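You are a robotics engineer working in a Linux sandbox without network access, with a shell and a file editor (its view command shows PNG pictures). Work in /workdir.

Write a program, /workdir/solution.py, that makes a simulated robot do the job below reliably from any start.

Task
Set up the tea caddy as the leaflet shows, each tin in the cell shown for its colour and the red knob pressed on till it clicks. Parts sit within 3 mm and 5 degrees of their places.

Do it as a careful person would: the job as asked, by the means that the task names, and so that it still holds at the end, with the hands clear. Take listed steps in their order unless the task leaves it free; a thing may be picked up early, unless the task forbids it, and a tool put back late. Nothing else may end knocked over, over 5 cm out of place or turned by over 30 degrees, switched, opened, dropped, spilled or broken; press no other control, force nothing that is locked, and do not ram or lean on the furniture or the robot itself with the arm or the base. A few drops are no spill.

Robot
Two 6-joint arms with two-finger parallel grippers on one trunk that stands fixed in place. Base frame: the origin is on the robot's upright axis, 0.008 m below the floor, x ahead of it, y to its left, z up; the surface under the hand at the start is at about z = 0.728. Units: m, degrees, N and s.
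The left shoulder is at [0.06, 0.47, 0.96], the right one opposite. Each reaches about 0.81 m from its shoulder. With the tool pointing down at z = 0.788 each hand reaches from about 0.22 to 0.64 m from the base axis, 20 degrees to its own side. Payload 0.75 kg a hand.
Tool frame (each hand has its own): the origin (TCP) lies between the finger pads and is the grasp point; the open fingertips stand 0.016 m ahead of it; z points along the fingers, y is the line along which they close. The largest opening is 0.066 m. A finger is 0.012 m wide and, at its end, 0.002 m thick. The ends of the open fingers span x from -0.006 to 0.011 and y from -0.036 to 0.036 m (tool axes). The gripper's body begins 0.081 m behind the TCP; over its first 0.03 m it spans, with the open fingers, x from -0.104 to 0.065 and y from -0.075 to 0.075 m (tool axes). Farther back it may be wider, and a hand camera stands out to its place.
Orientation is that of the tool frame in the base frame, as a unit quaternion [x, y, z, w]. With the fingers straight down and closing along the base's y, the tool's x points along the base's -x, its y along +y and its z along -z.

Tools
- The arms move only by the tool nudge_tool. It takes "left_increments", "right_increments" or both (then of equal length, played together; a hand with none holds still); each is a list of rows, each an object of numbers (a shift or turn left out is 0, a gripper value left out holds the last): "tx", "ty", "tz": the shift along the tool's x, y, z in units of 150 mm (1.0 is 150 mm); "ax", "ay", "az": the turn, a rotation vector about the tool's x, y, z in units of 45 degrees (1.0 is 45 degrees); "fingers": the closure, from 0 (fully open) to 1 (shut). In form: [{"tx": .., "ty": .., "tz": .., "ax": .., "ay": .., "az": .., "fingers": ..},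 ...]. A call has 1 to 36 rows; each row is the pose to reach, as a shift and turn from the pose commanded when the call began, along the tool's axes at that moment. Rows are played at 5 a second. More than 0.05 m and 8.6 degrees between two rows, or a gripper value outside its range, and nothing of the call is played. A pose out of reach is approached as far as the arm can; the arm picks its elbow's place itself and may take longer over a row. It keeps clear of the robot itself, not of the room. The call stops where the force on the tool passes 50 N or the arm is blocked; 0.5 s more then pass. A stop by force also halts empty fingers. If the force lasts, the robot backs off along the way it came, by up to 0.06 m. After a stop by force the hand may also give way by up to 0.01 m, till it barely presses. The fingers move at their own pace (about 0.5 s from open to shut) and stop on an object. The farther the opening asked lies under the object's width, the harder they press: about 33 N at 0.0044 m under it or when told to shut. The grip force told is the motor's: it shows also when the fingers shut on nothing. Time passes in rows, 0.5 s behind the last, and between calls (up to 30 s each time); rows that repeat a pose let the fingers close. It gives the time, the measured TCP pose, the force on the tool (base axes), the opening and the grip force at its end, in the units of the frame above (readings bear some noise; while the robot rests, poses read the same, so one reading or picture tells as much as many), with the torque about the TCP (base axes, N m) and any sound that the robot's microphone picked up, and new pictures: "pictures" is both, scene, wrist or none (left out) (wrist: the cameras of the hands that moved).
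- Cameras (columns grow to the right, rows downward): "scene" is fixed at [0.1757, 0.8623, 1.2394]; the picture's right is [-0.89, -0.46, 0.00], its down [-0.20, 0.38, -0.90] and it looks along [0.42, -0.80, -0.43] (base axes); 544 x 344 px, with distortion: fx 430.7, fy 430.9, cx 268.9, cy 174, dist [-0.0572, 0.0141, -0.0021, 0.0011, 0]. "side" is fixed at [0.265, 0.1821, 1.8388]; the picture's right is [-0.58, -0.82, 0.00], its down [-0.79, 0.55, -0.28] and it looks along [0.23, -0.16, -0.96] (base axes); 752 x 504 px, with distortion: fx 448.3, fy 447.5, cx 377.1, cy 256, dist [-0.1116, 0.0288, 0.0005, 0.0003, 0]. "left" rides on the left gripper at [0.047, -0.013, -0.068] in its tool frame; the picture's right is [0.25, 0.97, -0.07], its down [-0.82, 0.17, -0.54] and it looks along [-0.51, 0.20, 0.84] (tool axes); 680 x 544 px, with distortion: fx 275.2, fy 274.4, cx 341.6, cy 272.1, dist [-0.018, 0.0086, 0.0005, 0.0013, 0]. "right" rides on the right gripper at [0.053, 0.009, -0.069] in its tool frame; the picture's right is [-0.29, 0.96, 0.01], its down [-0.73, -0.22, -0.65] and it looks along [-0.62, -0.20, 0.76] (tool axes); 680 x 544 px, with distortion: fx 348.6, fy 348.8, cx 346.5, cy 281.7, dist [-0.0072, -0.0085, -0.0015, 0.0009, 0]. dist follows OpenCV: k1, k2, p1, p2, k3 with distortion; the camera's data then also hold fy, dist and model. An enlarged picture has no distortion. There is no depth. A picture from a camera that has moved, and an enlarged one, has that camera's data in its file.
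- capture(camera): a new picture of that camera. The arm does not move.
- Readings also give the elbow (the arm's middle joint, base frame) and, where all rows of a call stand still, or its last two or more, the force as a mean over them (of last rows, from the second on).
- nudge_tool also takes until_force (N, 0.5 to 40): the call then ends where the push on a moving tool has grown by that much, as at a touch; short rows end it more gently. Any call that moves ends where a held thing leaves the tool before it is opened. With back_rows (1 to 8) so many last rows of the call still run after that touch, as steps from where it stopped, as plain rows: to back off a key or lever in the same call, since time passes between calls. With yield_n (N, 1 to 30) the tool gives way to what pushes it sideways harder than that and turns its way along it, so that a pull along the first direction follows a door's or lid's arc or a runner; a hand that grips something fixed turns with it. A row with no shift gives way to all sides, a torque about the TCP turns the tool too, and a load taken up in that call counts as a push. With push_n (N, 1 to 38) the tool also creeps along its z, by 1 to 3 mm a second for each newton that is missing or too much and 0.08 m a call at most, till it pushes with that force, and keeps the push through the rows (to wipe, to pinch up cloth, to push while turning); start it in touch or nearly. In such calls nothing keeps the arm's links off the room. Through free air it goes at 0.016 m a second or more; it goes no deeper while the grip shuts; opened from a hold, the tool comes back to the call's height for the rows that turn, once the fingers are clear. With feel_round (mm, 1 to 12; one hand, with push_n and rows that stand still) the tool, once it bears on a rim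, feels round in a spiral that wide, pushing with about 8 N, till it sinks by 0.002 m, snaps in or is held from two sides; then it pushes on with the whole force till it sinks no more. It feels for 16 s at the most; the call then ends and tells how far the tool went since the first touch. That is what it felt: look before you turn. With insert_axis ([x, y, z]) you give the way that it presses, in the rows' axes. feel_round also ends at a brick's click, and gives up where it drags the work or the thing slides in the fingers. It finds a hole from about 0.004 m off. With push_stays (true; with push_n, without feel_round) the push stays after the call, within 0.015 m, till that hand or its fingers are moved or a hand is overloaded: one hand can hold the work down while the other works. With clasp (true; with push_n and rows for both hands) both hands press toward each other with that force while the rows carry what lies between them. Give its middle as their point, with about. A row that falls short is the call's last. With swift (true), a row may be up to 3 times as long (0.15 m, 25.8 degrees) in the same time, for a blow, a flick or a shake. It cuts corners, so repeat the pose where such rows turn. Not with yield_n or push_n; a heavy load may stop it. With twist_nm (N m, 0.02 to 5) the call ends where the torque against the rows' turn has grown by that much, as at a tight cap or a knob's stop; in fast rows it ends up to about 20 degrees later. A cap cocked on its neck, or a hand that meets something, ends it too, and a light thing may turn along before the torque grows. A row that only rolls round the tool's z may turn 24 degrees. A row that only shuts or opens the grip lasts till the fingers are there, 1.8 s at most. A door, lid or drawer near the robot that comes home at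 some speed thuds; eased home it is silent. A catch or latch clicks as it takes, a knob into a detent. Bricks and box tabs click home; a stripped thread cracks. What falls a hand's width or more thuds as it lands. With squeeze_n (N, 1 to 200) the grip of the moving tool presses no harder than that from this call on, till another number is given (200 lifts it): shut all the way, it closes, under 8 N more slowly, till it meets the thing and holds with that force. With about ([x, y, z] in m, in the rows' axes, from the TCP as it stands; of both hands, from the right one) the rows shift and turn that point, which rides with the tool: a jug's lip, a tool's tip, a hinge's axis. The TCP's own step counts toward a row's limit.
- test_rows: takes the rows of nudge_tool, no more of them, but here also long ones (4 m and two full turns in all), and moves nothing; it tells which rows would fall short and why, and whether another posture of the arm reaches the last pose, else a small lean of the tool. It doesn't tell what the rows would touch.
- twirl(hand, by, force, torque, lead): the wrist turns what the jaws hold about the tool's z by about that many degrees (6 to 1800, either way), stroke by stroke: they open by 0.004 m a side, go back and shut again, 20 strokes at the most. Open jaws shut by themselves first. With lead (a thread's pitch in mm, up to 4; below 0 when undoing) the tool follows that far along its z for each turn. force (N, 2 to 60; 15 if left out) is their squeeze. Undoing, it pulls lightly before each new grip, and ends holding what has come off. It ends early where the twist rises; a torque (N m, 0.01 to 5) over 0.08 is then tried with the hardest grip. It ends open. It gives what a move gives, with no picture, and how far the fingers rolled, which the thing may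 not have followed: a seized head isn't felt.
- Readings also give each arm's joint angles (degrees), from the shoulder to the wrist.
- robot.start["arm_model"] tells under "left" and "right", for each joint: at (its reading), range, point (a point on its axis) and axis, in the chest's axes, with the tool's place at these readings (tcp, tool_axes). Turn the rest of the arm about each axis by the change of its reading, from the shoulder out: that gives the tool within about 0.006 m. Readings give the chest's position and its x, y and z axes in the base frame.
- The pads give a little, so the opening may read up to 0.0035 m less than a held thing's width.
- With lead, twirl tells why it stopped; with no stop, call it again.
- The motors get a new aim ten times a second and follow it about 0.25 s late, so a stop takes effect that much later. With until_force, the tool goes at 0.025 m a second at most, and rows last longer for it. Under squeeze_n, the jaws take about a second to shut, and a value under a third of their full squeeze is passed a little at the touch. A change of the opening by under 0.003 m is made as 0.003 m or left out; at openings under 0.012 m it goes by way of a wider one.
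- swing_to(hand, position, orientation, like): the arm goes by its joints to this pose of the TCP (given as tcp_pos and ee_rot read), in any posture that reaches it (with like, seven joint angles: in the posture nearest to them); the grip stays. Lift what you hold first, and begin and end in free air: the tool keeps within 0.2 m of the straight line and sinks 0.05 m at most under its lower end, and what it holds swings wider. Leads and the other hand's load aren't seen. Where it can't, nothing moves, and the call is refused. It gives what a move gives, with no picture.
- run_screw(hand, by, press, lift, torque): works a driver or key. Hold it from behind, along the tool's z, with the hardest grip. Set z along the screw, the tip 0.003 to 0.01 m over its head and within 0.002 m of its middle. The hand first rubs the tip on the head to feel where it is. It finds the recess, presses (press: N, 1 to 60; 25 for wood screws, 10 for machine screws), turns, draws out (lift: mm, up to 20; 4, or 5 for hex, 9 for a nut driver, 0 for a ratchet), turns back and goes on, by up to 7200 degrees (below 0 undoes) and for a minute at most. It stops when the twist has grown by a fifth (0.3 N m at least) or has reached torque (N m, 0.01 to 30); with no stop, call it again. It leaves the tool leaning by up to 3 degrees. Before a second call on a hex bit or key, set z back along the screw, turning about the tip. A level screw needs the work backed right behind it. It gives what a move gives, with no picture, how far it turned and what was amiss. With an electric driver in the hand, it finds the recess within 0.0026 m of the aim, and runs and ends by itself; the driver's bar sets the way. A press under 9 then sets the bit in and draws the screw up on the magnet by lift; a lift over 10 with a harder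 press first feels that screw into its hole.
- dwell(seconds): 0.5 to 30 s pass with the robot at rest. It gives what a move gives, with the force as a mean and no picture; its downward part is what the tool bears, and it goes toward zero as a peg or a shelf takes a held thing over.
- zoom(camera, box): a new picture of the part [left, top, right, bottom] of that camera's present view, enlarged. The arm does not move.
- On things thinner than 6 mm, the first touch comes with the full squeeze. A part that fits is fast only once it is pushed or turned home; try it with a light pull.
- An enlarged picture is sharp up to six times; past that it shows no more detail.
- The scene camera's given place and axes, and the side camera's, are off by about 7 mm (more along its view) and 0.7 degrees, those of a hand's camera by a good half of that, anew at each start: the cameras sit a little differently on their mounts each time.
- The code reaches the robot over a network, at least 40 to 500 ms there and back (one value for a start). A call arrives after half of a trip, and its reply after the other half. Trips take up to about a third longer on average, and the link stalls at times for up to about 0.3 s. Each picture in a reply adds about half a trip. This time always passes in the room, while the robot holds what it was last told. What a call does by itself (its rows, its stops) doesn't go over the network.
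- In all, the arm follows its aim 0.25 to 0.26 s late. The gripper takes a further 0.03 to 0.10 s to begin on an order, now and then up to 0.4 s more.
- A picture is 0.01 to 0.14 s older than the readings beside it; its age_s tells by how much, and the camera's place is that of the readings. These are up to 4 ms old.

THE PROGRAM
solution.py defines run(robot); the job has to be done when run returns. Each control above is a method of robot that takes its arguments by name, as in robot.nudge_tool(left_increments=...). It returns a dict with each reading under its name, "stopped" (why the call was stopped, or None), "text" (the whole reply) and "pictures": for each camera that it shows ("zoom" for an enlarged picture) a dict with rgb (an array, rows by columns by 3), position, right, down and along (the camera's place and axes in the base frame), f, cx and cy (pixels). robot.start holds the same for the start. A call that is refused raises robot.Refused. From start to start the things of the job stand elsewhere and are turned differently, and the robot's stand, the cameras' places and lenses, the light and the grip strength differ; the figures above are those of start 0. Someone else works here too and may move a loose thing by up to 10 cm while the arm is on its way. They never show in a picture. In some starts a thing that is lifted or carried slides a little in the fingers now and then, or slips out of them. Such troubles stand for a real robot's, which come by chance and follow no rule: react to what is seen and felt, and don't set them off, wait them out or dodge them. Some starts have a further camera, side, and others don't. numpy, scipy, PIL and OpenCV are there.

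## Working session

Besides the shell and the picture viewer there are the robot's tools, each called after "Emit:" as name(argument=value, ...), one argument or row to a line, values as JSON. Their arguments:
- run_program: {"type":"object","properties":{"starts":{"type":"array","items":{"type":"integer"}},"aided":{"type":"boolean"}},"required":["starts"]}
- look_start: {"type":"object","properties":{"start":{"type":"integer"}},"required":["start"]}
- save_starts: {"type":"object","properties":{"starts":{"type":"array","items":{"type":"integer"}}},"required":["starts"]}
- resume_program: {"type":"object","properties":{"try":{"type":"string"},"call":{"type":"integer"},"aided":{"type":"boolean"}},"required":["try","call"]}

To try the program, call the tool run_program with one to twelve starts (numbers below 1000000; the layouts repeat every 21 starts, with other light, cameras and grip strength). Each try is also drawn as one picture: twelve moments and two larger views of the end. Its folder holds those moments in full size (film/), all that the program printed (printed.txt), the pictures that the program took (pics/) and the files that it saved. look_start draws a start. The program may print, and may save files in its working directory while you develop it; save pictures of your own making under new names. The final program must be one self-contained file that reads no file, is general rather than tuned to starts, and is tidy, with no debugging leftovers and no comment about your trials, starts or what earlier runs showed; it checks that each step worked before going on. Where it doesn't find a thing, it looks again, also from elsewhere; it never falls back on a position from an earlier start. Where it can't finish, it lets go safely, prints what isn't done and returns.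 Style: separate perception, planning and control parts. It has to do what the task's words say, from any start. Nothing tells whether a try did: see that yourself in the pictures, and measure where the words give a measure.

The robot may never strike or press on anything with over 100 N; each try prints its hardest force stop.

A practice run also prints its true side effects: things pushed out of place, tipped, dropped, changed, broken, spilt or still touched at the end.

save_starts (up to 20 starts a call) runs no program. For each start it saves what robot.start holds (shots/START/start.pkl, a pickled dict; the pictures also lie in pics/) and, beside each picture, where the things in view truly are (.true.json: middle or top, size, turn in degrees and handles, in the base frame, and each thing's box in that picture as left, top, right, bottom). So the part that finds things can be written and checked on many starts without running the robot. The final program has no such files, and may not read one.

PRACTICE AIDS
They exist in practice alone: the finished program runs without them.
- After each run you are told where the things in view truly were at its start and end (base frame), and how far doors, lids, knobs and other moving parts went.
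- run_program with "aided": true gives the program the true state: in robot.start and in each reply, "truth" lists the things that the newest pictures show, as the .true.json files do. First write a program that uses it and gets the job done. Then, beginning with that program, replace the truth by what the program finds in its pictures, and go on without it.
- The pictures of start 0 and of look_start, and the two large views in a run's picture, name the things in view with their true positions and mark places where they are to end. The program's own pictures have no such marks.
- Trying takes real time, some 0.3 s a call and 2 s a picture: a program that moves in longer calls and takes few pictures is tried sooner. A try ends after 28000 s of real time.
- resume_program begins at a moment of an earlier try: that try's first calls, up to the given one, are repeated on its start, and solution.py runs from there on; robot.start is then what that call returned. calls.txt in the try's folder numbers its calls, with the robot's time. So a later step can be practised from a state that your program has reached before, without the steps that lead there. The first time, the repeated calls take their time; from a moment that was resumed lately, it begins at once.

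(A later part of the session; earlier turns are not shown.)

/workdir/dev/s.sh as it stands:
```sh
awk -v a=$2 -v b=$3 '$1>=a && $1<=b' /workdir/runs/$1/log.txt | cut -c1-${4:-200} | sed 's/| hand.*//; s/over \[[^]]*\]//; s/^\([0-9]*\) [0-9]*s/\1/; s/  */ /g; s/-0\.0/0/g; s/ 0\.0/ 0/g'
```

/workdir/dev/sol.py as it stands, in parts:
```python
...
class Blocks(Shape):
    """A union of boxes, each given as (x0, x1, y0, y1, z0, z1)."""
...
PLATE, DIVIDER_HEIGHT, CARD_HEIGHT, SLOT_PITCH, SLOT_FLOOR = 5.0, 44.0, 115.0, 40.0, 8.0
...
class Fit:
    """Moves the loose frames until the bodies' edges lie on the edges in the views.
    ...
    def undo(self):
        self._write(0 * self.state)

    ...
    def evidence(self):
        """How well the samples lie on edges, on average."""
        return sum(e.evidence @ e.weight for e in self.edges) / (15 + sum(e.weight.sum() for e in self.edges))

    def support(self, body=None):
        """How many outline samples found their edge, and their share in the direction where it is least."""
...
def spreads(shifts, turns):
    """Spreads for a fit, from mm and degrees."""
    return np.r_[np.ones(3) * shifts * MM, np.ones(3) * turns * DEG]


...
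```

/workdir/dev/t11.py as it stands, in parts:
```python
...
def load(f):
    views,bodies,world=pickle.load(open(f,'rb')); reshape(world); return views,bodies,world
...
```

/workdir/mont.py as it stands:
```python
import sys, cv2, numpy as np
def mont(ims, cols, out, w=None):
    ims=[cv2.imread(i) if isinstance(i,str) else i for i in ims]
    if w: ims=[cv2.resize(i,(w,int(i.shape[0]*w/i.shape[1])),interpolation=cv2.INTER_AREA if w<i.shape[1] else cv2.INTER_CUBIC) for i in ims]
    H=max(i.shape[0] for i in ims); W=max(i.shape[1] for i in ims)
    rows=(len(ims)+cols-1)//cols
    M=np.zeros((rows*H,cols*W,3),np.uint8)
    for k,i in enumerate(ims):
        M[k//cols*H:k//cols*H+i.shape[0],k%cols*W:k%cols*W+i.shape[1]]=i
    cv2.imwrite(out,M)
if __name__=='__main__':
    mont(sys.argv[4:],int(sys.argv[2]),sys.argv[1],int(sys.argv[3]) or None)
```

```bash
cd /workdir; cat src/e_vision.py src/i_control.py
```

```text
# =============================================================================
# Perception: pictures, and fitting the shapes' edges to them
# =============================================================================

def camera_pose(picture):
    u, _, v = np.linalg.svd(np.array([picture["right"], picture["down"], picture["along"]]).T)
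    return pose(u @ v, picture["position"])


def chroma(rgb):
    log = np.log(np.asarray(rgb, np.float32) + 6)
    return log[..., :2] - log[..., 1:]


class View:
    """A picture, its lens and the frame of the camera that took it."""

    def __init__(self, picture, camera, masks=()):
        self.rgb, self.camera, self.masks = np.ascontiguousarray(picture["rgb"]), camera, list(masks)
        self.focal = np.array([picture["f"], picture.get("fy", picture["f"])])
        self.middle = np.array([picture["cx"], picture["cy"]]) - 0.5
        self.dist = np.array(picture.get("dist", np.zeros(5)), float)
        self.size = np.array(self.rgb.shape[1::-1])

    def project(self, points):
        """Pixels of base-frame points; far outside the picture for points that the lens can't see."""
        q = apply(inverse(self.camera.T), points)
        x, y = np.moveaxis(q[..., :2] / np.maximum(q[..., 2:], 1e-4), -1, 0)
        k1, k2, p1, p2, k3 = self.dist
        r = x * x + y * y
        bent = r < 4
        gain = 1 + bent * r * (k1 + r * (k2 + r * k3))
        return np.stack([x * gain + bent * (2 * p1 * x * y + p2 * (r + 2 * x * x)),
                         y * gain + bent * (p1 * (r + 2 * y * y) + 2 * p2 * x * y)], -1) * self.focal + self.middle

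    def rays(self, pixels):
        flat = ((np.asarray(pixels, float) - self.middle) / self.focal).reshape(-1, 1, 2)
        flat = cv2.undistortPoints(flat, np.eye(3), self.dist)[:, 0]
        return unit(np.c_[flat, np.ones(len(flat))]) @ self.camera.T[:3, :3].T

    def holds(self, pixels, margin=3):
        return np.all((pixels > margin) & (pixels < self.size - 1 - margin), axis=-1)

    def colours(self, pixels):
        """The picture's colours at an array of pixels with two leading axes."""
        return cv2.remap(self.rgb, pixels.astype(np.float32), None, cv2.INTER_LINEAR, borderMode=cv2.BORDER_REPLICATE)


def first_hits(eye, points, bodies):
    """For rays from eye through points: share of the way to the first body met, and that body's index."""
    nearest, index = np.full(len(points), np.inf), np.full(len(points), -1)
    directions = unit(points - eye)
    for k, body in enumerate(bodies):
        to_centre = body.middle - eye
        near = np.flatnonzero(to_centre @ to_centre - np.maximum(directions @ to_centre, 0) ** 2
                              < (body.shape.radius * body.scale) ** 2)
        if len(near):
            local_eye = body.inside(eye)
            t = body.shape.hit(local_eye, body.inside(points[near]) - local_eye)
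            closer = t < nearest[near]
            nearest[near[closer]], index[near[closer]] = t[closer], k
    return nearest, index


class Edges:
    """The edge samples of one body that one view should show, and the colour step expected at each."""

    def __init__(self, view, body, scene):
        self.view, self.body = view, body
        eye, R = view.camera.p, body.T[:3, :3]
        samples = np.vstack([body.shape.paint, body.shape.edge_samples(body.inside(eye))])
        points, out = body.outside(samples[:, 0]), samples[:, 2] @ R.T
        pixels = view.project(points)
        across = np.linalg.norm(np.cross(samples[:, 1] @ R.T, unit(points - eye)), axis=1)
        keep = np.flatnonzero(view.holds(pixels, 4) & (across > 0.3))
        travelled = np.cumsum(np.minimum(np.linalg.norm(np.diff(pixels[keep], axis=0, prepend=0), axis=1), 7)) // 7
        keep = keep[np.diff(travelled, prepend=-1) > 0]
        scene = list(scene) + view.masks
        keep = keep[first_hits(eye, points[keep] + 0.2 * MM * out[keep], scene)[0] > 1]
        samples, points, out = samples[keep], points[keep], out[keep]
        aside = unit(np.cross(samples[:, 1] @ R.T, points - eye))
        aside *= np.where((aside * out).sum(1) < 0, -1, 1)[:, None]
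        pixel = np.linalg.norm(points - eye, axis=1, keepdims=True) / view.focal[0]
        behind = first_hits(eye, points + 2.5 * pixel * aside, scene)[1]
        behind[keep < len(body.shape.paint)] = -2
        palette = [b.colour for b in scene] + ["white", "table"]
        self.step = np.array(CHROMA[body.colour]) - np.array([CHROMA[colour] for colour in palette])[behind]
        self.darker = (body.colour in DARK_COLOURS) - np.isin(palette, DARK_COLOURS).astype(int)[behind]
        self.outline = (np.linalg.norm(self.step, axis=1) > 0.1) | (self.darker != 0)
        self.glossy = body.shape in (TIN, RACK)
        if body.shape is TIN and R[2, 2] > 0.7:   # its side mirrors the table, so only its lid counts as outline
            self.outline &= samples[:, 0, 2] > (TIN_HEIGHT - 2) * MM
        self.local, self.along, self.aside = samples[:, 0], samples[:, 1], aside @ R
        telltale = (behind == -2) | (body.shape is KNOB) & (np.linalg.norm(self.local[:, :2], axis=1) < 11 * MM)
        self.weight = np.where(telltale, 4, 1)   # band and bore tell which end is up

    def __len__(self):
        return len(self.local)

    def place(self):
        """Project the samples; `pull` is how a point's movement shifts its edge in the picture."""
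        view, R = self.view, self.body.T[:3, :3]
        self.points = self.body.outside(self.local)
        self.pixels = view.project(self.points)
        slopes = np.stack([view.project(self.points + 1e-5 * d) - self.pixels for d in np.eye(3)], -1) / 1e-5
        self.tangent = unit(np.einsum("nij,nj->ni", slopes, self.along @ R.T))
        self.normal = self.tangent[:, ::-1] * (1, -1)
        self.pull = np.einsum("ni,nij->nj", self.normal, slopes)
        flip = np.where((self.pull * (self.aside @ R.T)).sum(1) < 0, -1, 1)[:, None]
        self.normal, self.pull = self.normal * flip, self.pull * flip

    def candidates(self, reach, count=5):
        """Offsets (px along the normal) and weights of the likeliest picture edges near each sample."""
        offsets = np.arange(-reach - 3, reach + 4)
        line = self.pixels[:, None] + offsets[:, None] * self.normal[:, None]
        profile = np.mean([self.view.colours(line + a * self.tangent[:, None]) for a in (-3, -1.5, 0, 1.5, 3)],
                          axis=0, dtype=np.float32)
        change = profile[:, 4:-2] - profile[:, 2:-4]
        light = change.mean(2)
        slope = np.sqrt(light ** 2 + 2 * ((change - light[..., None]) ** 2).sum(2))
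        inner, outer = (profile[:, :-6] + profile[:, 1:-5]) / 2, (profile[:, 6:] + profile[:, 5:-1]) / 2
        contrast = slope / ((inner + outer).mean(2) / 2 + 25)
        expected = self.step[:, None]
        size = np.linalg.norm(expected, axis=2)
        found = chroma(inner) - chroma(outer)
        share = np.clip((found * expected).sum(2) / (size ** 2 + 1e-6), 0.7, 1.2)
        misfit = np.linalg.norm(found - share[..., None] * expected, axis=2) / (0.16 + 0.12 * size)
        rise = self.darker[:, None] * np.log((outer.max(2) + 6) / (inner.max(2) + 6))
        likeness = np.exp(-misfit ** 2 / 2) * np.where(self.darker[:, None] == 0, 1, np.clip(rise / 0.4, 0, 1))
        weight = contrast ** 2 / (contrast ** 2 + 0.1 ** 2) * np.maximum(likeness, 0.15 * self.glossy)
        before, after = np.roll(slope, 1, 1), np.roll(slope, -1, 1)
        weight *= (slope >= before) & (slope > after) & self.view.holds(line[:, 3:-3])
        weight[:, [0, -1]] = 0
        where = offsets[3:-3] + np.clip((before - after) / (2 * np.minimum(before + after - 2 * slope, -1e-6)), -1, 1)
        best = np.argsort(-weight, axis=1)[:, :count]
        return np.take_along_axis(where, best, 1), np.take_along_axis(weight, best, 1)


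class Fit:
    """Moves the loose frames until the bodies' edges lie on the edges in the views.

    sights are pairs of a view and a body. loose maps a frame to how far it may be off: six spreads (shift, turn, in its own axes)
    or a matrix whose columns are independent twists.
    """

    def __init__(self, sights, scene, loose, rounds=(1.0, 0.35, 0.08)):
        self.frames = list(loose)
        self.spreads = [np.diag(s) if np.ndim(s) == 1 else s for s in loose.values()]
        self.starts = [f.local.copy() for f in self.frames]
        self.cuts = np.cumsum([0] + [s.shape[1] for s in self.spreads])
        self.state = np.zeros(self.cuts[-1])
        self.covariance = np.eye(len(self.state))
        self.edges = []
        for width in rounds:
            self.edges = [e for e in (Edges(v, b, scene) for v, b in sights) if len(e)]
            if self.edges:
                self._settle(width)

    def _jacobian(self, edges):
        columns = []
        for frame, spread in zip(self.frames, self.spreads):
            sign = int(edges.body.rides_on(frame)) - int(edges.view.camera.rides_on(frame))
            T = frame.T
            moment = np.cross(edges.points - T[:3, 3], edges.pull)
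            columns.append(sign * np.c_[edges.pull @ T[:3, :3], moment @ T[:3, :3]] @ spread)
        return np.hstack(columns)

    def _settle(self, width):
        """Softly assign picture edges to samples, ever more narrowly, and solve for the state."""
        parts = []
        for edges in self.edges:
            edges.place()
            J = self._jacobian(edges)
            blur = np.clip(width * np.linalg.norm(J, axis=1), 1.2, 30)
            parts.append((J, blur, *edges.candidates(int(2.2 * np.percentile(blur, 80)) + 2), edges.outline))
        J, blur, offsets, weights, outline = (np.concatenate(p) for p in zip(*parts))
        start = self.state.copy()
        for narrowing in np.geomspace(1, 0.2, 10):
            sigma = np.maximum(blur * narrowing, 0.8)
            gaps = offsets - (J @ (self.state - start))[:, None]
            belief = weights * np.exp(-0.5 * (gaps / sigma[:, None]) ** 2)
            total = belief.sum(1)
            aim = (belief * offsets).sum(1) / (total + 1e-9)
            trust = total / (total + 0.15) * np.where(outline, 1, 0.6 / sigma) / (2.5 + 0.5 * sigma ** 2)
            information = J.T @ (J * trust[:, None]) + np.eye(len(start))
            self.state = np.linalg.solve(information, J.T @ (trust * (aim + J @ start)))
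        self.covariance = np.linalg.inv(information)
        gaps = offsets - (J @ (self.state - start))[:, None]
        matched = ((np.abs(gaps) < 1.6) & (weights > 0.08)).any(1)
        evidence = np.log1p((weights * np.exp(-gaps ** 2 / 2)).sum(1) / 0.15)
        ends = np.cumsum([len(e) for e in self.edges])[:-1]
        for edges, found, weight in zip(self.edges, np.split(matched, ends), np.split(evidence, ends)):
            edges.matched, edges.evidence = found, weight
        self._write(self.state)

    def _write(self, state):
        for k, frame in enumerate(self.frames):
            frame.local = self.starts[k] @ twist(self.spreads[k] @ state[self.cuts[k]:self.cuts[k + 1]])

    def undo(self):
        self._write(0 * self.state)

    def redo(self):
        self._write(self.state)

    def evidence(self):
        """How well the samples lie on edges, on average."""
        return sum(e.evidence @ e.weight for e in self.edges) / (15 + sum(e.weight.sum() for e in self.edges))

    def support(self, body=None):
        """How many outline samples found their edge, and their share in the direction where it is least."""
        edges = [e for e in self.edges if body is None or e.body.rides_on(body)]
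        pulls = unit(np.vstack([e.pull[e.outline] for e in edges] + [np.zeros((0, 3))]))
        found = pulls[np.concatenate([e.matched[e.outline] for e in edges] + [np.zeros(0, bool)])]
        shares = np.linalg.solve(pulls.T @ pulls + 3 * np.eye(3), found.T @ found + 2.4 * np.eye(3))
        return len(found), float(np.linalg.eigvals(shares).real.min())


def spread_about(body, T, spread):
    """The body's twists for spreads that are given about another pose."""
    A = inverse(body.T) @ T
    R = A[:3, :3]
    return np.block([[R, np.cross(A[:3, 3], R.T).T], [0 * R, R]]) * spread


# =============================================================================
# Control: moving soft joints that have friction
# =============================================================================

FRICTION = np.array([0.24, 0.6, 0.36, 0.12, 0.04, 0.25]) * DEG   # how far a joint trails its aim
DROOP = np.array([0, 2.3, 1.7, 0, 0, 0]) * DEG                   # per metre of the weight's lever
FINEST = np.array([0.05, 0.07, 0.1, 0.1, 0, 0.15]) * DEG         # smaller corrections are left out
STIFFNESS = np.array([43, 265, 227, 78, 37, 10.4])                # N m per radian
LEARNING = np.array([0.5, 0.6, 0.5, 0.3, 0.2, 0.3])
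MOST_ROWS = 36


class Stopped(Trouble):
    """The robot ended a move early."""


def row_between(A, B):
    step = difference(A, B) / np.repeat([0.15, 45 * DEG], 3)
    return dict(zip(("tx", "ty", "tz", "ax", "ay", "az"), map(float, step)))


class Arm(Limb):
    """A limb with its motors' aim, and the leads of that aim at which each joint starts to move."""

    def __init__(self, name, start):
        chain = Chain(name, start)
        super().__init__(chain, chain.read(start), start[name + "_gripper_width"])
        self.name, self.held, self.exit = name, None, None
        self.aim, self.heading = self.neutral(self.q), np.zeros(6)
        self.forget_leads()

    def forget_leads(self):
        self.leads = {sign: sign * FRICTION for sign in (-1, 1)}

    def grips(self, thickness):
        return max(thickness - 5 * MM, 1.2 * MM) < self.width < thickness + 4 * MM

    def neutral(self, q):
        return q - DROOP * self.chain.levers(q)

    def slack_aim(self):
        return self.neutral(self.q) + (self.leads[1] + self.leads[-1]) / 2

    def pressing_aim(self, force, point=PINCH, q=None):
        """The aim at which the tool, with the joints at q, presses with this force."""
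        q = self.q if q is None else q
        bend = self.chain.jacobian(q + self.chain.error(q), point)[:3].T @ force / STIFFNESS
        slack = (self.leads[1] - self.leads[-1]) / 2
        return self.neutral(q) + self.leads[-1] + slack + bend + np.clip(2 * bend, -slack, slack)

    def adopt_trim(self):
        self.trim = inverse(self.chain.forward(self.q + self.chain.error(self.q))) @ self.tool.local

    def line(self, goal, step=6 * MM):
        """Joint readings along the straight way to the goal."""
        poses = [T @ inverse(self.trim) for T in steps_between(self.tool.T, goal, step)]
        if self.chain.strain(poses[-1]) > 1.25:
            raise Trouble(f"the {self.name} hand can't reach its place")
        return [self.chain.readings_for(T) for T in poses]

    def aims_for(self, path):
        """The motors' aims that draw the joints along a path of readings; the first takes up the slack."""
        aims, aim, resting = [], self.aim, self.q
        self.heading = np.zeros(6)
        for q in path:
            moves = np.abs(q - resting) > FINEST
            lead = np.where(q > resting, self.leads[1], self.leads[-1])
            if not aims:
                aims.append(np.where(moves & ((q > resting) != (aim > self.neutral(resting) + lead)),
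                                     self.neutral(resting) + lead, aim))
            self.heading = np.where(moves, np.sign(q - resting), self.heading)
            aim, resting = np.where(moves, self.neutral(q) + lead, aim), np.where(moves, q, resting)
            aims.append(aim)
        return aims

    def learn(self):
        """After a move through free air, correct the leads by those that the joints needed."""
        expected = np.where(self.heading > 0, self.leads[1], self.leads[-1])
        surprise = np.clip(self.aim - self.neutral(self.q) - expected, -DEG, DEG) * np.abs(self.heading) * LEARNING
        for sign in (-1, 1):
            self.leads[sign] = self.leads[sign] + surprise * np.where(self.heading == sign, 1, [0.4] * 3 + [1] * 3)
        width = np.clip(self.leads[1] - self.leads[-1], FRICTION, 3.5 * FRICTION)
        middle = np.clip((self.leads[1] + self.leads[-1]) / 2, -2 * DEG, 2 * DEG)
        self.leads = {sign: middle + sign * width / 2 for sign in (-1, 1)}


class Rig:
    """Both arms, and all the calls that move them."""

    def __init__(self, robot):
        self.robot, self.reply, self.clicks = robot, robot.start, 0
        self.arms = self.left, self.right = [Arm(name, robot.start) for name in ("left", "right")]

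    def other(self, arm):
        return self.right if arm is self.left else self.left

    def _call(self, control, **arguments):
        try:
            self.reply = reply = control(**arguments)
        except self.robot.Refused as refusal:
            raise Stopped(str(refusal)) from refusal
        self.clicks += any(sound in reply["text"] for sound in ("snap", "click"))
        for arm in self.arms:
            arm.q, arm.width = arm.chain.read(reply), reply[arm.name + "_gripper_width"]
            arm.place()

    def reset_aim(self, arm, aim=None):
        """Give the arm an absolute aim, so that later rows count from a known pose."""
        aim = arm.slack_aim() if aim is None else aim
        T = arm.chain.forward(aim)
        self._call(self.robot.swing_to, hand=arm.name, position=T[:3, 3].tolist(),
                   orientation=Rotation.from_matrix(T[:3, :3]).as_quat().tolist(),
                   like=list(map(float, self.reply[arm.name + "_joint angles"])))
        arm.aim = aim

    def play(self, aims, widths=None):
        """Send each arm's aims as rows, with the fingers' opening where one is given."""
        count = max(map(len, aims.values()))
        for first in range(0, count, MOST_ROWS):
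            rows, ends = {}, {}
            for arm, path in aims.items():
                part = [path[min(k, len(path) - 1)] for k in range(first, min(first + MOST_ROWS, count))]
                grip = {"fingers": float(np.clip(1 - widths[arm] / OPENING, 0, 1))} if arm in (widths or {}) else {}
                origin, ends[arm] = arm.chain.forward(arm.aim), part[-1]
                rows[arm.name + "_increments"] = [{**row_between(origin, arm.chain.forward(q)), **grip} for q in part]
            self._call(self.robot.nudge_tool, **rows)
            for arm, aim in ends.items():
                arm.aim = aim
            why = self.reply["stopped"] or ("out of reach" in self.reply["text"] and "a pose was out of reach")
            if why:
                for arm in aims:
                    self.reset_aim(arm)
                raise Stopped(why)

    def follow(self, paths, widths=None):
        """Move through free air along paths of joint readings."""
        self.play({arm: arm.aims_for(path) for arm, path in paths.items()}, widths)
        for arm in paths:
            arm.learn()

    def settle(self, arm, goal, within=1.2 * MM, points=PINCH, step=6 * MM, tries=6):
        """Go straight to the goal, and correct until the given points of the tool are there."""
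        for _ in range(tries):
            if np.linalg.norm(apply(goal, points) - apply(arm.tool.T, points), axis=-1).max() < within and \
                    norm(difference(goal, arm.tool.T)[3:]) < 0.8 * DEG:
                return
            self.follow({arm: arm.line(goal, step)})

    def feed(self, arm, goal, way, point=PINCH, force=3.0, stride=12 * MM):
        """Advance along `way` to the goal in growing steps, pressing with the force (N) on whatever blocks.

        Returns the distance that is left.
        """
        def miss():
            return apply(goal, point) - apply(arm.tool.T, point)

        step, stalls, aside = 4 * MM, 0, np.zeros(3)
        while miss() @ way > MM and stalls < 2:
            before = miss() @ way
            aimed = max(before - step, 0)
            self.play({arm: arm.aims_for(arm.line(shift(aside - aimed * way) @ goal, 5 * MM))})
            left = miss() @ way
            if left - aimed < min(2.5 * MM, max(0.6 * (before - aimed), MM)):
                step, stalls = min(1.5 * step, stride), 0
                aside = np.clip(aside + 0.35 * (miss() - left * way), -2 * MM, 2 * MM)
            else:
                self.play({arm: [arm.pressing_aim(force * (1 + stalls / 2) * way, point)] * 2})
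                step, stalls = 3 * MM, stalls + 1 + (aimed == 0) if before - miss() @ way < 1.5 * MM else 0
        return miss() @ way

    def grip(self, widths):
        self.play({arm: [arm.aim] * 2 for arm in widths}, widths)

    def relax(self, *arms):
        """Stop pressing: bring the aim back to where the joints stand."""
        self.ease({arm: arm.slack_aim() for arm in arms})

    def ease(self, aims):
        rows = int(max(np.abs(aim - arm.aim).max() for arm, aim in aims.items()) / DEG) + 2
        self.play({arm: list(np.linspace(arm.aim, aim, rows + 1)[1:]) for arm, aim in aims.items()})
```

View /workdir/runs/029_start14/fit_0190.jpg

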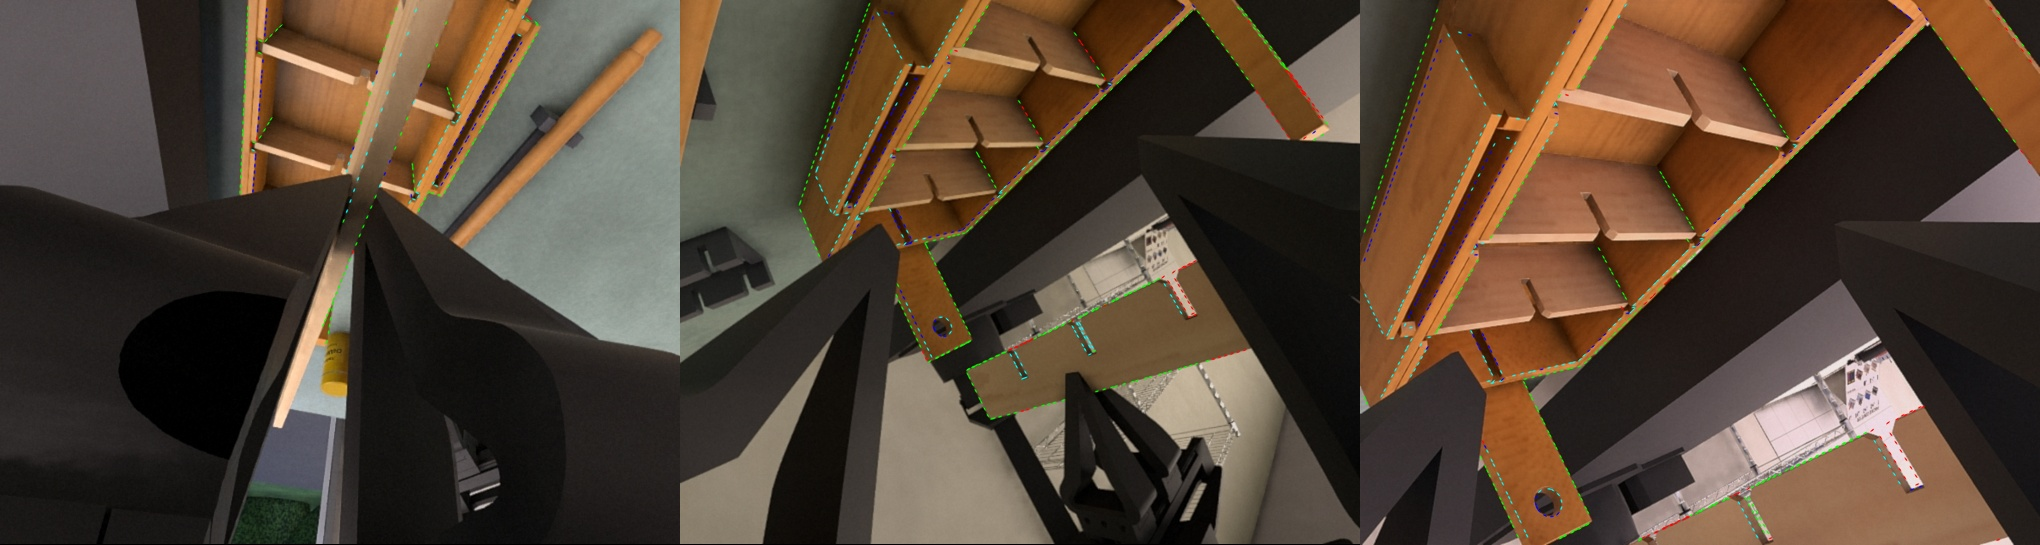

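```bash
cd /workdir; sed -n 1,215p src/h_planning.py; sed -n '/def draw/,$p' dev/lib.py
```

```text
# =============================================================================
# Planning: grips, viewpoints and routes that keep clear of everything
# =============================================================================

class Obstacles:
    def __init__(self, bodies, floor):
        self.bodies, self.floor = bodies, floor
        self.skins = [body.outside(body.shape.skin) for body in bodies]
        self.lo, self.hi = (np.reshape([f(skin, axis=0) for skin in self.skins], (-1, 3)) for f in (np.min, np.max))

    def gap(self, bodies, most):
        """The least distance between the bodies and the obstacles, counted up to `most`."""
        for body in bodies:
            skin = body.outside(body.shape.skin)
            lo, hi = skin.min(0) - most, skin.max(0) + most
            most = min(most, skin[:, 2].min() - self.floor)
            for k in np.flatnonzero(np.all((self.lo < hi) & (self.hi > lo), axis=1)):
                mine = skin[np.all((skin > self.lo[k] - most) & (skin < self.hi[k] + most), axis=1)]
                theirs = self.skins[k][np.all((self.skins[k] > lo) & (self.skins[k] < hi), axis=1)]
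                most = min(self.bodies[k].distance(mine).min(initial=most), body.distance(theirs).min(initial=most))
                if most < -2 * MM:
                    return float(most)
        return float(most)


def pinch(point, azimuth, lean):
    """The tool's pose when it pinches a point from above, leaning along the azimuth."""
    R = turn(Z * azimuth * DEG) @ turn(Y * (180 - lean) * DEG)
    return pose(R, point - R @ PINCH)


def spun(T, count=24):
    return [T @ pose(turn(Z * 2 * np.pi * k / count)) for k in range(count)]


class Station:
    """Where a part is taken or left: its equally good poses, the hand's way out, and the fingers' opening."""

    def __init__(self, poses, way_out, width, ignore=(), crowd=()):
        self.poses, self.way_out, self.width, self.ignore, self.crowd = poses, way_out, width, ignore, crowd


class Planner:
    def __init__(self, world, arms):
        self.world, self.arms = world, arms

    def obstacles(self, arm=None, ignore=(), crowd=()):
        """All things but those in this arm's hand; with an arm, also the other arm."""
        bodies = [b for b in self.world.known if b not in ignore and not (arm and b.rides_on(arm.tool))]
        others = [b for other in self.arms if arm and other is not arm for b in other.bodies]
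        return Obstacles([*bodies, *others, *crowd, self.world.trunk], self.world.table)

    @staticmethod
    def ghost(arm, T, width=None):
        return Limb(arm.chain, arm.chain.readings_for(T), arm.width if width is None else width)

    def _best_stand(self, arm, grip, station, obstacles, bound):
        """The cheapest of a station's poses for this grip, if one costs less than the bound."""
        options = []
        for T in station.poses:
            strain = arm.chain.strain(T @ grip)
            if strain <= 1:
                strain = max(strain, arm.chain.strain(shift(station.way_out) @ T @ grip))
            if strain <= 1:
                options.append((0.5 * strain ** 2 + 0.03 * abs(arm.chain.solve(T @ grip)[5])
                                + 0.3 * (1 + (T @ grip)[2, 2]), T))
        best = None
        for cost, T in sorted(options, key=lambda option: option[0]):
            if cost >= bound:
                break
            gap = 10 * MM
            for share in (0, 0.4, 1):
                gap = obstacles.gap(self.ghost(arm, shift(share * station.way_out) @ T @ grip, station.width).outer, gap)
                total = cost + ((10 * MM - gap) / (6 * MM)) ** 3 if gap > -2 * MM else np.inf
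                if total >= bound:
                    break
            else:
                bound, best = total, T
        return bound, best

    def choose(self, arm, part, grips, stations, bound=20.0):
        """The best of the (cost, grip) pairs: its whole cost, the grip and the part's pose at each station."""
        obstacles = [self.obstacles(None, (part, *station.ignore), station.crowd) for station in stations]
        best = None
        for cost, grip in sorted(grips, key=lambda option: option[0]):
            poses = []
            while cost < bound and len(poses) < len(stations):
                more, T = self._best_stand(arm, grip, stations[len(poses)], obstacles[len(poses)], bound - cost)
                cost = np.inf if T is None else cost + more
                poses.append(T)
            if cost < bound:
                bound, best = cost, (cost, grip, poses)
        return best

    def _waypoints(self, chain, corners):
        """Joint readings, a row apart, along straight lines in joint space."""
        path = [corners[0]]
        for a, b in zip(corners, corners[1:]):
            poses = [chain.forward(q) for q in np.linspace(a, b, 7)]
            steps = np.array([difference(A, B) for A, B in zip(poses, poses[1:])])
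            rows = max(6 * np.linalg.norm(steps[:, :3], axis=1).max() / 0.03,
                       6 * np.linalg.norm(steps[:, 3:], axis=1).max() / (6.5 * DEG), np.abs(b - a).max() / (8 * DEG))
            path += list(np.linspace(a, b, int(np.ceil(rows - 0.01)) + 1)[1:])
        return path

    def route(self, arm, goal, width=None):
        """A path to the goal: straight if that is free, else raised and drawn in toward the shoulder."""
        chain, obstacles = arm.chain, self.obstacles(arm)
        ghost = Limb(chain, arm.q, max(arm.width, width or 0))
        load = [b.copy_at(b.local, ghost.tool) for b in self.world.known if b.parent is arm.tool]

        def gap(q):
            ghost.q = q
            ghost.place()
            return obstacles.gap(load + ghost.outer, 25 * MM)

        def lifted(q, rise, draw):
            T = shift(rise * Z) @ chain.forward(q)
            w = chain.wrist(T)
            out = min(max(norm(w[:2]) - draw, min(norm(w[:2]), 0.3)), np.sqrt(max(REACH ** 2 - w[2] ** 2, 0.04)))
            q = chain.solve(shift((out / norm(w[:2]) - 1) * w * (1, 1, 0)) @ T)
            return np.clip(q, chain.limits[:, 0] + 4 * DEG, chain.limits[:, 1] - 4 * DEG)

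        start, end, floor = arm.q, chain.readings_for(goal), self.world.floor
        rising = bool(self.world.missing) and min(arm.tool.p[2], goal[2, 3]) < floor + 40 * MM
        obstacles.floor = self.world.table if rising else floor
        ends = [(chain.forward(q)[:3, 3], gap(q) - 2 * MM) for q in (start, end)]
        if ends[1][1] < -3 * MM:
            return None
        top = max(p[2] for p, _ in ends)
        legs = [(start, ends[0][0], 0.4), (start, ends[0][0], 1), (end, ends[1][0], 1), (end, ends[1][0], 0.4)]
        ways = [[lifted(q, share * max(top + rise - p[2], 0), draw * (share == 1)) for q, p, share in legs]
                for draw in (0, 0.12) for rise in (-0.12, -0.06, 0, 0.04, 0.08, 0.13, 0.2) if top + rise > floor]
        best, most, least = None, -np.inf, min(5 * MM, *(g for _, g in ends))
        for corners in ways if rising else [[], *ways]:
            path, spare = self._waypoints(chain, [start, *corners, end]), 0
            for q in path[1:-1]:
                found = gap(q)
                need = min(22 * MM, *(g + 0.15 * norm(ghost.tool.p - p) for p, g in ends))
                spare = min(spare, found - need)
                if spare <= most or found < least:
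                    break
            else:
                best, most = path[1:] or path, spare
                if spare == 0:
                    break
        return best

    @staticmethod
    def gaze(chain, eye, target, roll):
        """The tool's pose with its camera at eye and the target just beyond the fingertips in the picture."""
        sight, wanted = unit(PINCH + 11 * MM * X - chain.mount[:3, 3]), unit(np.subtract(target, eye))
        out = np.subtract(eye, chain.shoulder)
        R = turn(Z * (np.arctan2(out[1], out[0]) + roll * DEG)) @ turn(Y * np.pi)
        R = turn(unit(np.cross(R @ sight, wanted)) * np.arccos(np.clip(R @ sight @ wanted, -1, 1))) @ R
        return pose(R, eye - R @ chain.mount[:3, 3])

    def viewpoints(self, arm, points, distance, elevation, crowd=(), ignore=(), along=None):
        """Tool poses from which this arm sees the points, the best first.

        crowd: bodies that will be near. along: a line along which to look, if that can be done.
        """
        chain, target = arm.chain, points.mean(0)
        things = [b for b in [*self.world.known, self.world.trunk, *crowd] if b not in ignore and not b.rides_on(arm.tool)]
        obstacles, options = Obstacles(things, self.world.floor), []
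        for azimuth, rise, far in itertools.product(range(0, 360, 20), (-12, 0, 12, 24), (1, 1.25, 1.6)):
            eye = target + far * distance * turn(Z * azimuth * DEG) @ turn(-Y * (elevation + rise) * DEG) @ X
            if norm(eye - chain.shoulder) > REACH + 0.12:
                continue
            cost = 4 * np.mean(first_hits(eye, points, things)[0] < 1) + abs(rise) / 24 + 2 * (far - 1)
            if along is not None:
                cost += 6 * max(0.65 - abs(unit(eye - target) @ along), 0)
            for roll in range(-120, 121, 40):
                T = self.gaze(chain, eye, target, roll)
                if chain.strain(T) < 0.7:
                    options.append((cost + 0.25 * np.abs(chain.solve(T) - arm.q).max(), T))
        for _, T in sorted(options, key=lambda option: option[0]):
            if obstacles.gap(self.ghost(arm, T, OPENING).outer, 40 * MM) > 35 * MM:
                yield T


# Camera places (left arm; mirrored for the right), points looked at, the hand's roll and opening.
SURVEY = [((0.36, 0.42, 1.20), (0.50, 0.38), 0, 66), ((0.48, 0.34, 1.20), (0.62, 0.28), 70, 66),
          ((0.46, 0.24, 1.12), (0.60, 0.02), -50, 48), ((0.39, 0.14, 1.10), (0.62, 0.00), 30, 66),
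          ((0.32, 0.08, 1.08), (0.62, 0.00), 80, 30), ((0.27, 0.22, 1.21), (0.48, 0.04), -10, 66),
          ((0.30, 0.30, 1.08), (0.62, 0.02), 0, 48)]


def work_place(planner, caddy):
    """A pose of the caddy in which both hands can work on it from above."""
    world, small, places = planner.world, planner.world.small, []
    rest = planner.obstacles(ignore=[*world.group(caddy), *small, *(arm.held for arm in planner.arms)])
    rest.floor = 0
    for x, y, yaw in itertools.product(np.arange(0.265, 0.34, 0.01), np.arange(-0.02, 0.07, 0.02), (-100, -90, -80)):
        ghost = caddy.copy_at(pose(turn(Z * yaw * DEG), (x, y, world.table)))
        gap = rest.gap([ghost], 50 * MM)
        near = [b for b in small if ghost.distance(b.outside(b.shape.skin)).min() < 20 * MM]
        if gap > 8 * MM:
            places.append((((50 * MM - gap) / (20 * MM)) ** 2 + len(near) + ((y - 0.02) / 0.04) ** 2
                           + ((x - 0.29) / 0.04) ** 2 + abs(yaw + 90) / 20, ghost.T))
    if not places:
        raise Trouble("there is no room for the caddy")
    return min(places, key=lambda place: place[0])[1]


def plan_carry(planner, caddy, goal):
    """The caddy's poses on a way over all things, and each hand's grip; None if a hand can't manage."""
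    obstacles = planner.obstacles(ignore=planner.world.group(caddy))

    def height(T):
        clear = (h for h in np.arange(20, 130, 5) * MM if obstacles.gap([caddy.copy_at(shift(h * Z) @ T)], 15 * MM) > 14 * MM)
        return next(clear, 130 * MM)

def draw(view,fit=None,bodies=None,scene=None,k=1,masks=False):
    im=cv2.resize(view.rgb[...,::-1],None,fx=k,fy=k,interpolation=cv2.INTER_CUBIC).copy()
    es=[e for e in fit.edges if e.view is view] if fit else [Edges(view,b,scene or bodies) for b in bodies]
    for e in es:
        if not len(e): continue
        e.place()
        for i,p in enumerate(e.pixels):
            m=getattr(e,'matched',None)
            c=(255,0,255) if m is None else ((0,255,0) if e.outline[i] else (255,255,0)) if m[i] else ((0,0,255) if e.outline[i] else (255,0,0))
            a,b=((p+.5+s*1.5*e.tangent[i])*k-.5 for s in (-1,1))
            cv2.line(im,tuple((a*16).astype(int)),tuple((b*16).astype(int)),c,1,cv2.LINE_AA,4)
    if masks:
        for b in view.masks:
            for s in b.shape.solids:
                P=b.outside(s)
                for i,j in {tuple(sorted((t[a],t[a-1]))) for t in ConvexHull(s).simplices for a in range(3)}:
                    L=P[i]+np.linspace(0,1,30)[:,None]*(P[j]-P[i]); px=view.project(L); px=px[view.holds(px,-50)]
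                    if len(px)>1: cv2.polylines(im,[(px*k).astype(np.int32)],False,(0,200,255),1)
    return im
```

```bash
cd /workdir; bash dev/s.sh 029_start1 303 320 | grep -v WATCH; python3 mont.py v/a.jpg 2 680 runs/029_start1/fit_0307.jpg runs/029_start1/fit_0319.jpg; ls runs/029_start1/ | grep -v fit_ | tr '\n' ' '
```

```text
303 . travel l 16 [508.3 374.2 797.7] w 30.4 F [4.1 -0.8 -2.5]
304 fit reach_for | rack 170 0.54 [0.1 -1.1 0.1 -0.3 0.2 0.2] 
304 fit reach_for | rack 171 0.50 [-0.1 -1.6 0.2 -0.7 0.5 0.3] 
304 settle 0 [0.5 -0.1 -0.3] [0.4 -0.4 0.3]
305 . settle l 9 [504.5 375.1 751.3] w 30.4 F [-0.9 0 1.0]
306 . settle l 2 [509.4 374.3 753.0] w 30.4 F [-3.9 1.2 1.2]
306 settle 2 [1.5 0.2 0.1] [0.0 -0.2 0]
307 fit reach_for | rack 105 0.32 [-0.1 -0.4 0 0 0 0] 
307 fit reach_for | rack 107 0.33 [-0.1 -0.8 -0.2 -0.2 0 0.1] 
307 PRINT 307 Trouble: the rack isn't where it was expected. track<reach_for<pick<slide<retur
307 RECOVER
308 . move_by l 7 [511.6 373.1 799.0] w 30.4 F [0.0 -0.5 -2.2]
308 REVIEW rack
309 . travel r 25 [338.0 -332.4 1064.5] w 66.0 F [3.0 1.4 0.9]
310 . travel l 9 [446.9 396.0 1018.4] w 66.0 F [0.1 -0.2 -2.5]
312 . travel l 8 [503.6 501.6 1008.1] w 66.0 F [-4.5 -1.5 -0.7]
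314 . travel l 11 [499.7 304.5 1013.6] w 66.0 F [0.5 -0.7 -1.2]
315 gone [] of 1
315 SLIDE left rack
316 . travel l 10 [507.5 373.7 796.5] w 30.0 F [0.4 -0.1 1.4]
317 fit reach_for | rack 167 0.53 [0.1 -0.6 0.4 -0.2 0.1 0] 
317 fit reach_for | rack 167 0.52 [0.0 -0.9 0.8 -0.5 0.3 0] 
317 settle 0 [-0.2 -0.7 -1.3] [0.0 -0.1 -0.2]
318 . settle l 9 [507.0 373.7 751.3] w 30.0 F [1.0 -1.1 1.2]
318 settle 1 [-0.9 -0.8 -1.0] [0.4 -0.1 0]
319 fit reach_for | rack 107 0.37 [-0.1 -0.2 0 0 0 0] 
319 fit reach_for | rack 109 0.37 [-0.1 -0.4 0 -0.1 0 0.1] 
319 PRINT 319 Trouble: the rack isn't where it was expected. track<reach_for<pick<slide<retur
319 RECOVER
320 . move_by l 7 [508.4 373.9 796.7] w 30.0 F [-0.2 0.4 -2.4]
320 REVIEW rack
calls.txt ck_182.8_117.pkl ck_226.6_154.pkl ck_274.6_195.pkl ck_338.7_245.pkl ck_416.9_301.pkl ck_71.7_35.pkl dump_0218.pkl dump_0307.pkl dump_0319.pkl dump_0333.pkl dump_0346.pkl dump_0358.pkl dump_0372.pkl dump_0385.pkl dump_0397.pkl dump_0409.pkl dump_0422.pkl film film.png log.txt pics printed.txt shots.pkl solution.py world.pkl 
```

View /workdir/v/a.jpg

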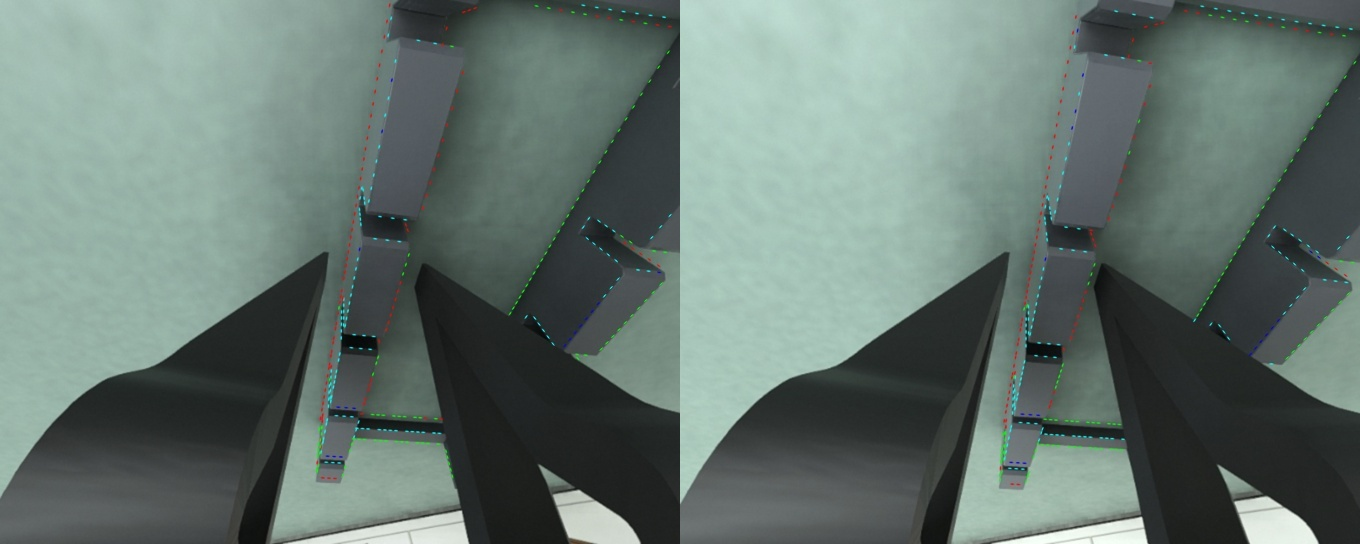

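```bash
cd /workdir; cp -r src bak/7; cat dev/ed.py; cat > dev/t24.py <<'E'
from hooks import *
import itertools
D=[pickle.load(open(f,'rb')) for f in sorted(glob.glob('/workdir/runs/029_start1/dump_0[34]*.pkl'))[:4]]
def mk(a,b,top,end,cross,g=3):
    return Blocks([(s * a, s * b, max(y + g, -end), min(y + 40-g, end), SLOT_FLOOR, top) for s in (-1, 1) for y in range(-120, 81, 40)]
              + [(s * a, s * b, -end, end, 0, SLOT_FLOOR) for s in (-1, 1)]
              + [(-a, a, s * cross, s * end, 0, SLOT_FLOOR) for s in (-1, 1)])
shots=pickle.load(open('/workdir/runs/029_start1/shots.pkl','rb'))[0]
def ev(p):
    S=mk(*p); r=[]
    for views,loose,w in D:
        w.rack.shape=S
        f=Fit([(x,w.rack) for x in views],w.known,{w.rack:spreads((2,2,1),(.3,.3,.6))},(1,.4,.1)); r.append((f.evidence(),f.support()[1])); f.undo()
    return np.mean(r,0)
p=[29,41.5,27.3,100,88.5]; best=ev(p); print(best*100)
for it in range(2):
  for k in range(5):
    for d in (-.5,.5):
        while True:
            q=list(p); q[k]+=d; e=ev(q)
            if e[0]>best[0]: p,best=q,e; print(p,best*100)
            else: break
E
cd dev; python3 t24.py
```

```text
import glob
def _f(f,a):
    f='/workdir/'+f
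    if a not in open(f).read():
        c=[g for g in glob.glob('/workdir/src/*.py') if a in open(g).read()]
        if len(c)==1 and 'src/' in f: return c[0]
        print('!! NOT FOUND',f,repr(a[:70])); return None
    return f
def sub(f,a,b,n=1):
    f=_f(f,a)
    if f: s=open(f).read(); open(f,'w').write(s.replace(a,b) if n==0 else s.replace(a,b,n))
def cut(f,a,b,new=''):
    f=_f(f,a)
    if f:
        s=open(f).read(); i=s.index(a); j=len(s) if b is None else s.find(b,i)
        if j<0: print('!! END NOT FOUND',f,repr(b[:70])); open('/tmp/lost_edit.txt','w').write(new)
        else: open(f,'w').write(s[:i]+new+s[j:])
def app(f,s): open('/workdir/'+f,'a').write(s)
[102.1  30.2]
[29, 41.5, 27.8, 100, 88.5] [105.   30.2]
[29, 41.5, 27.8, 99.5, 88.5] [105.3  31.1]
[29, 41.5, 27.8, 99.0, 88.5] [105.6  31.2]
[29, 41.5, 27.8, 99.0, 89.0] [105.7  31.6]
[29, 41.5, 28.3, 99.0, 89.0] [106.   33.2]
```

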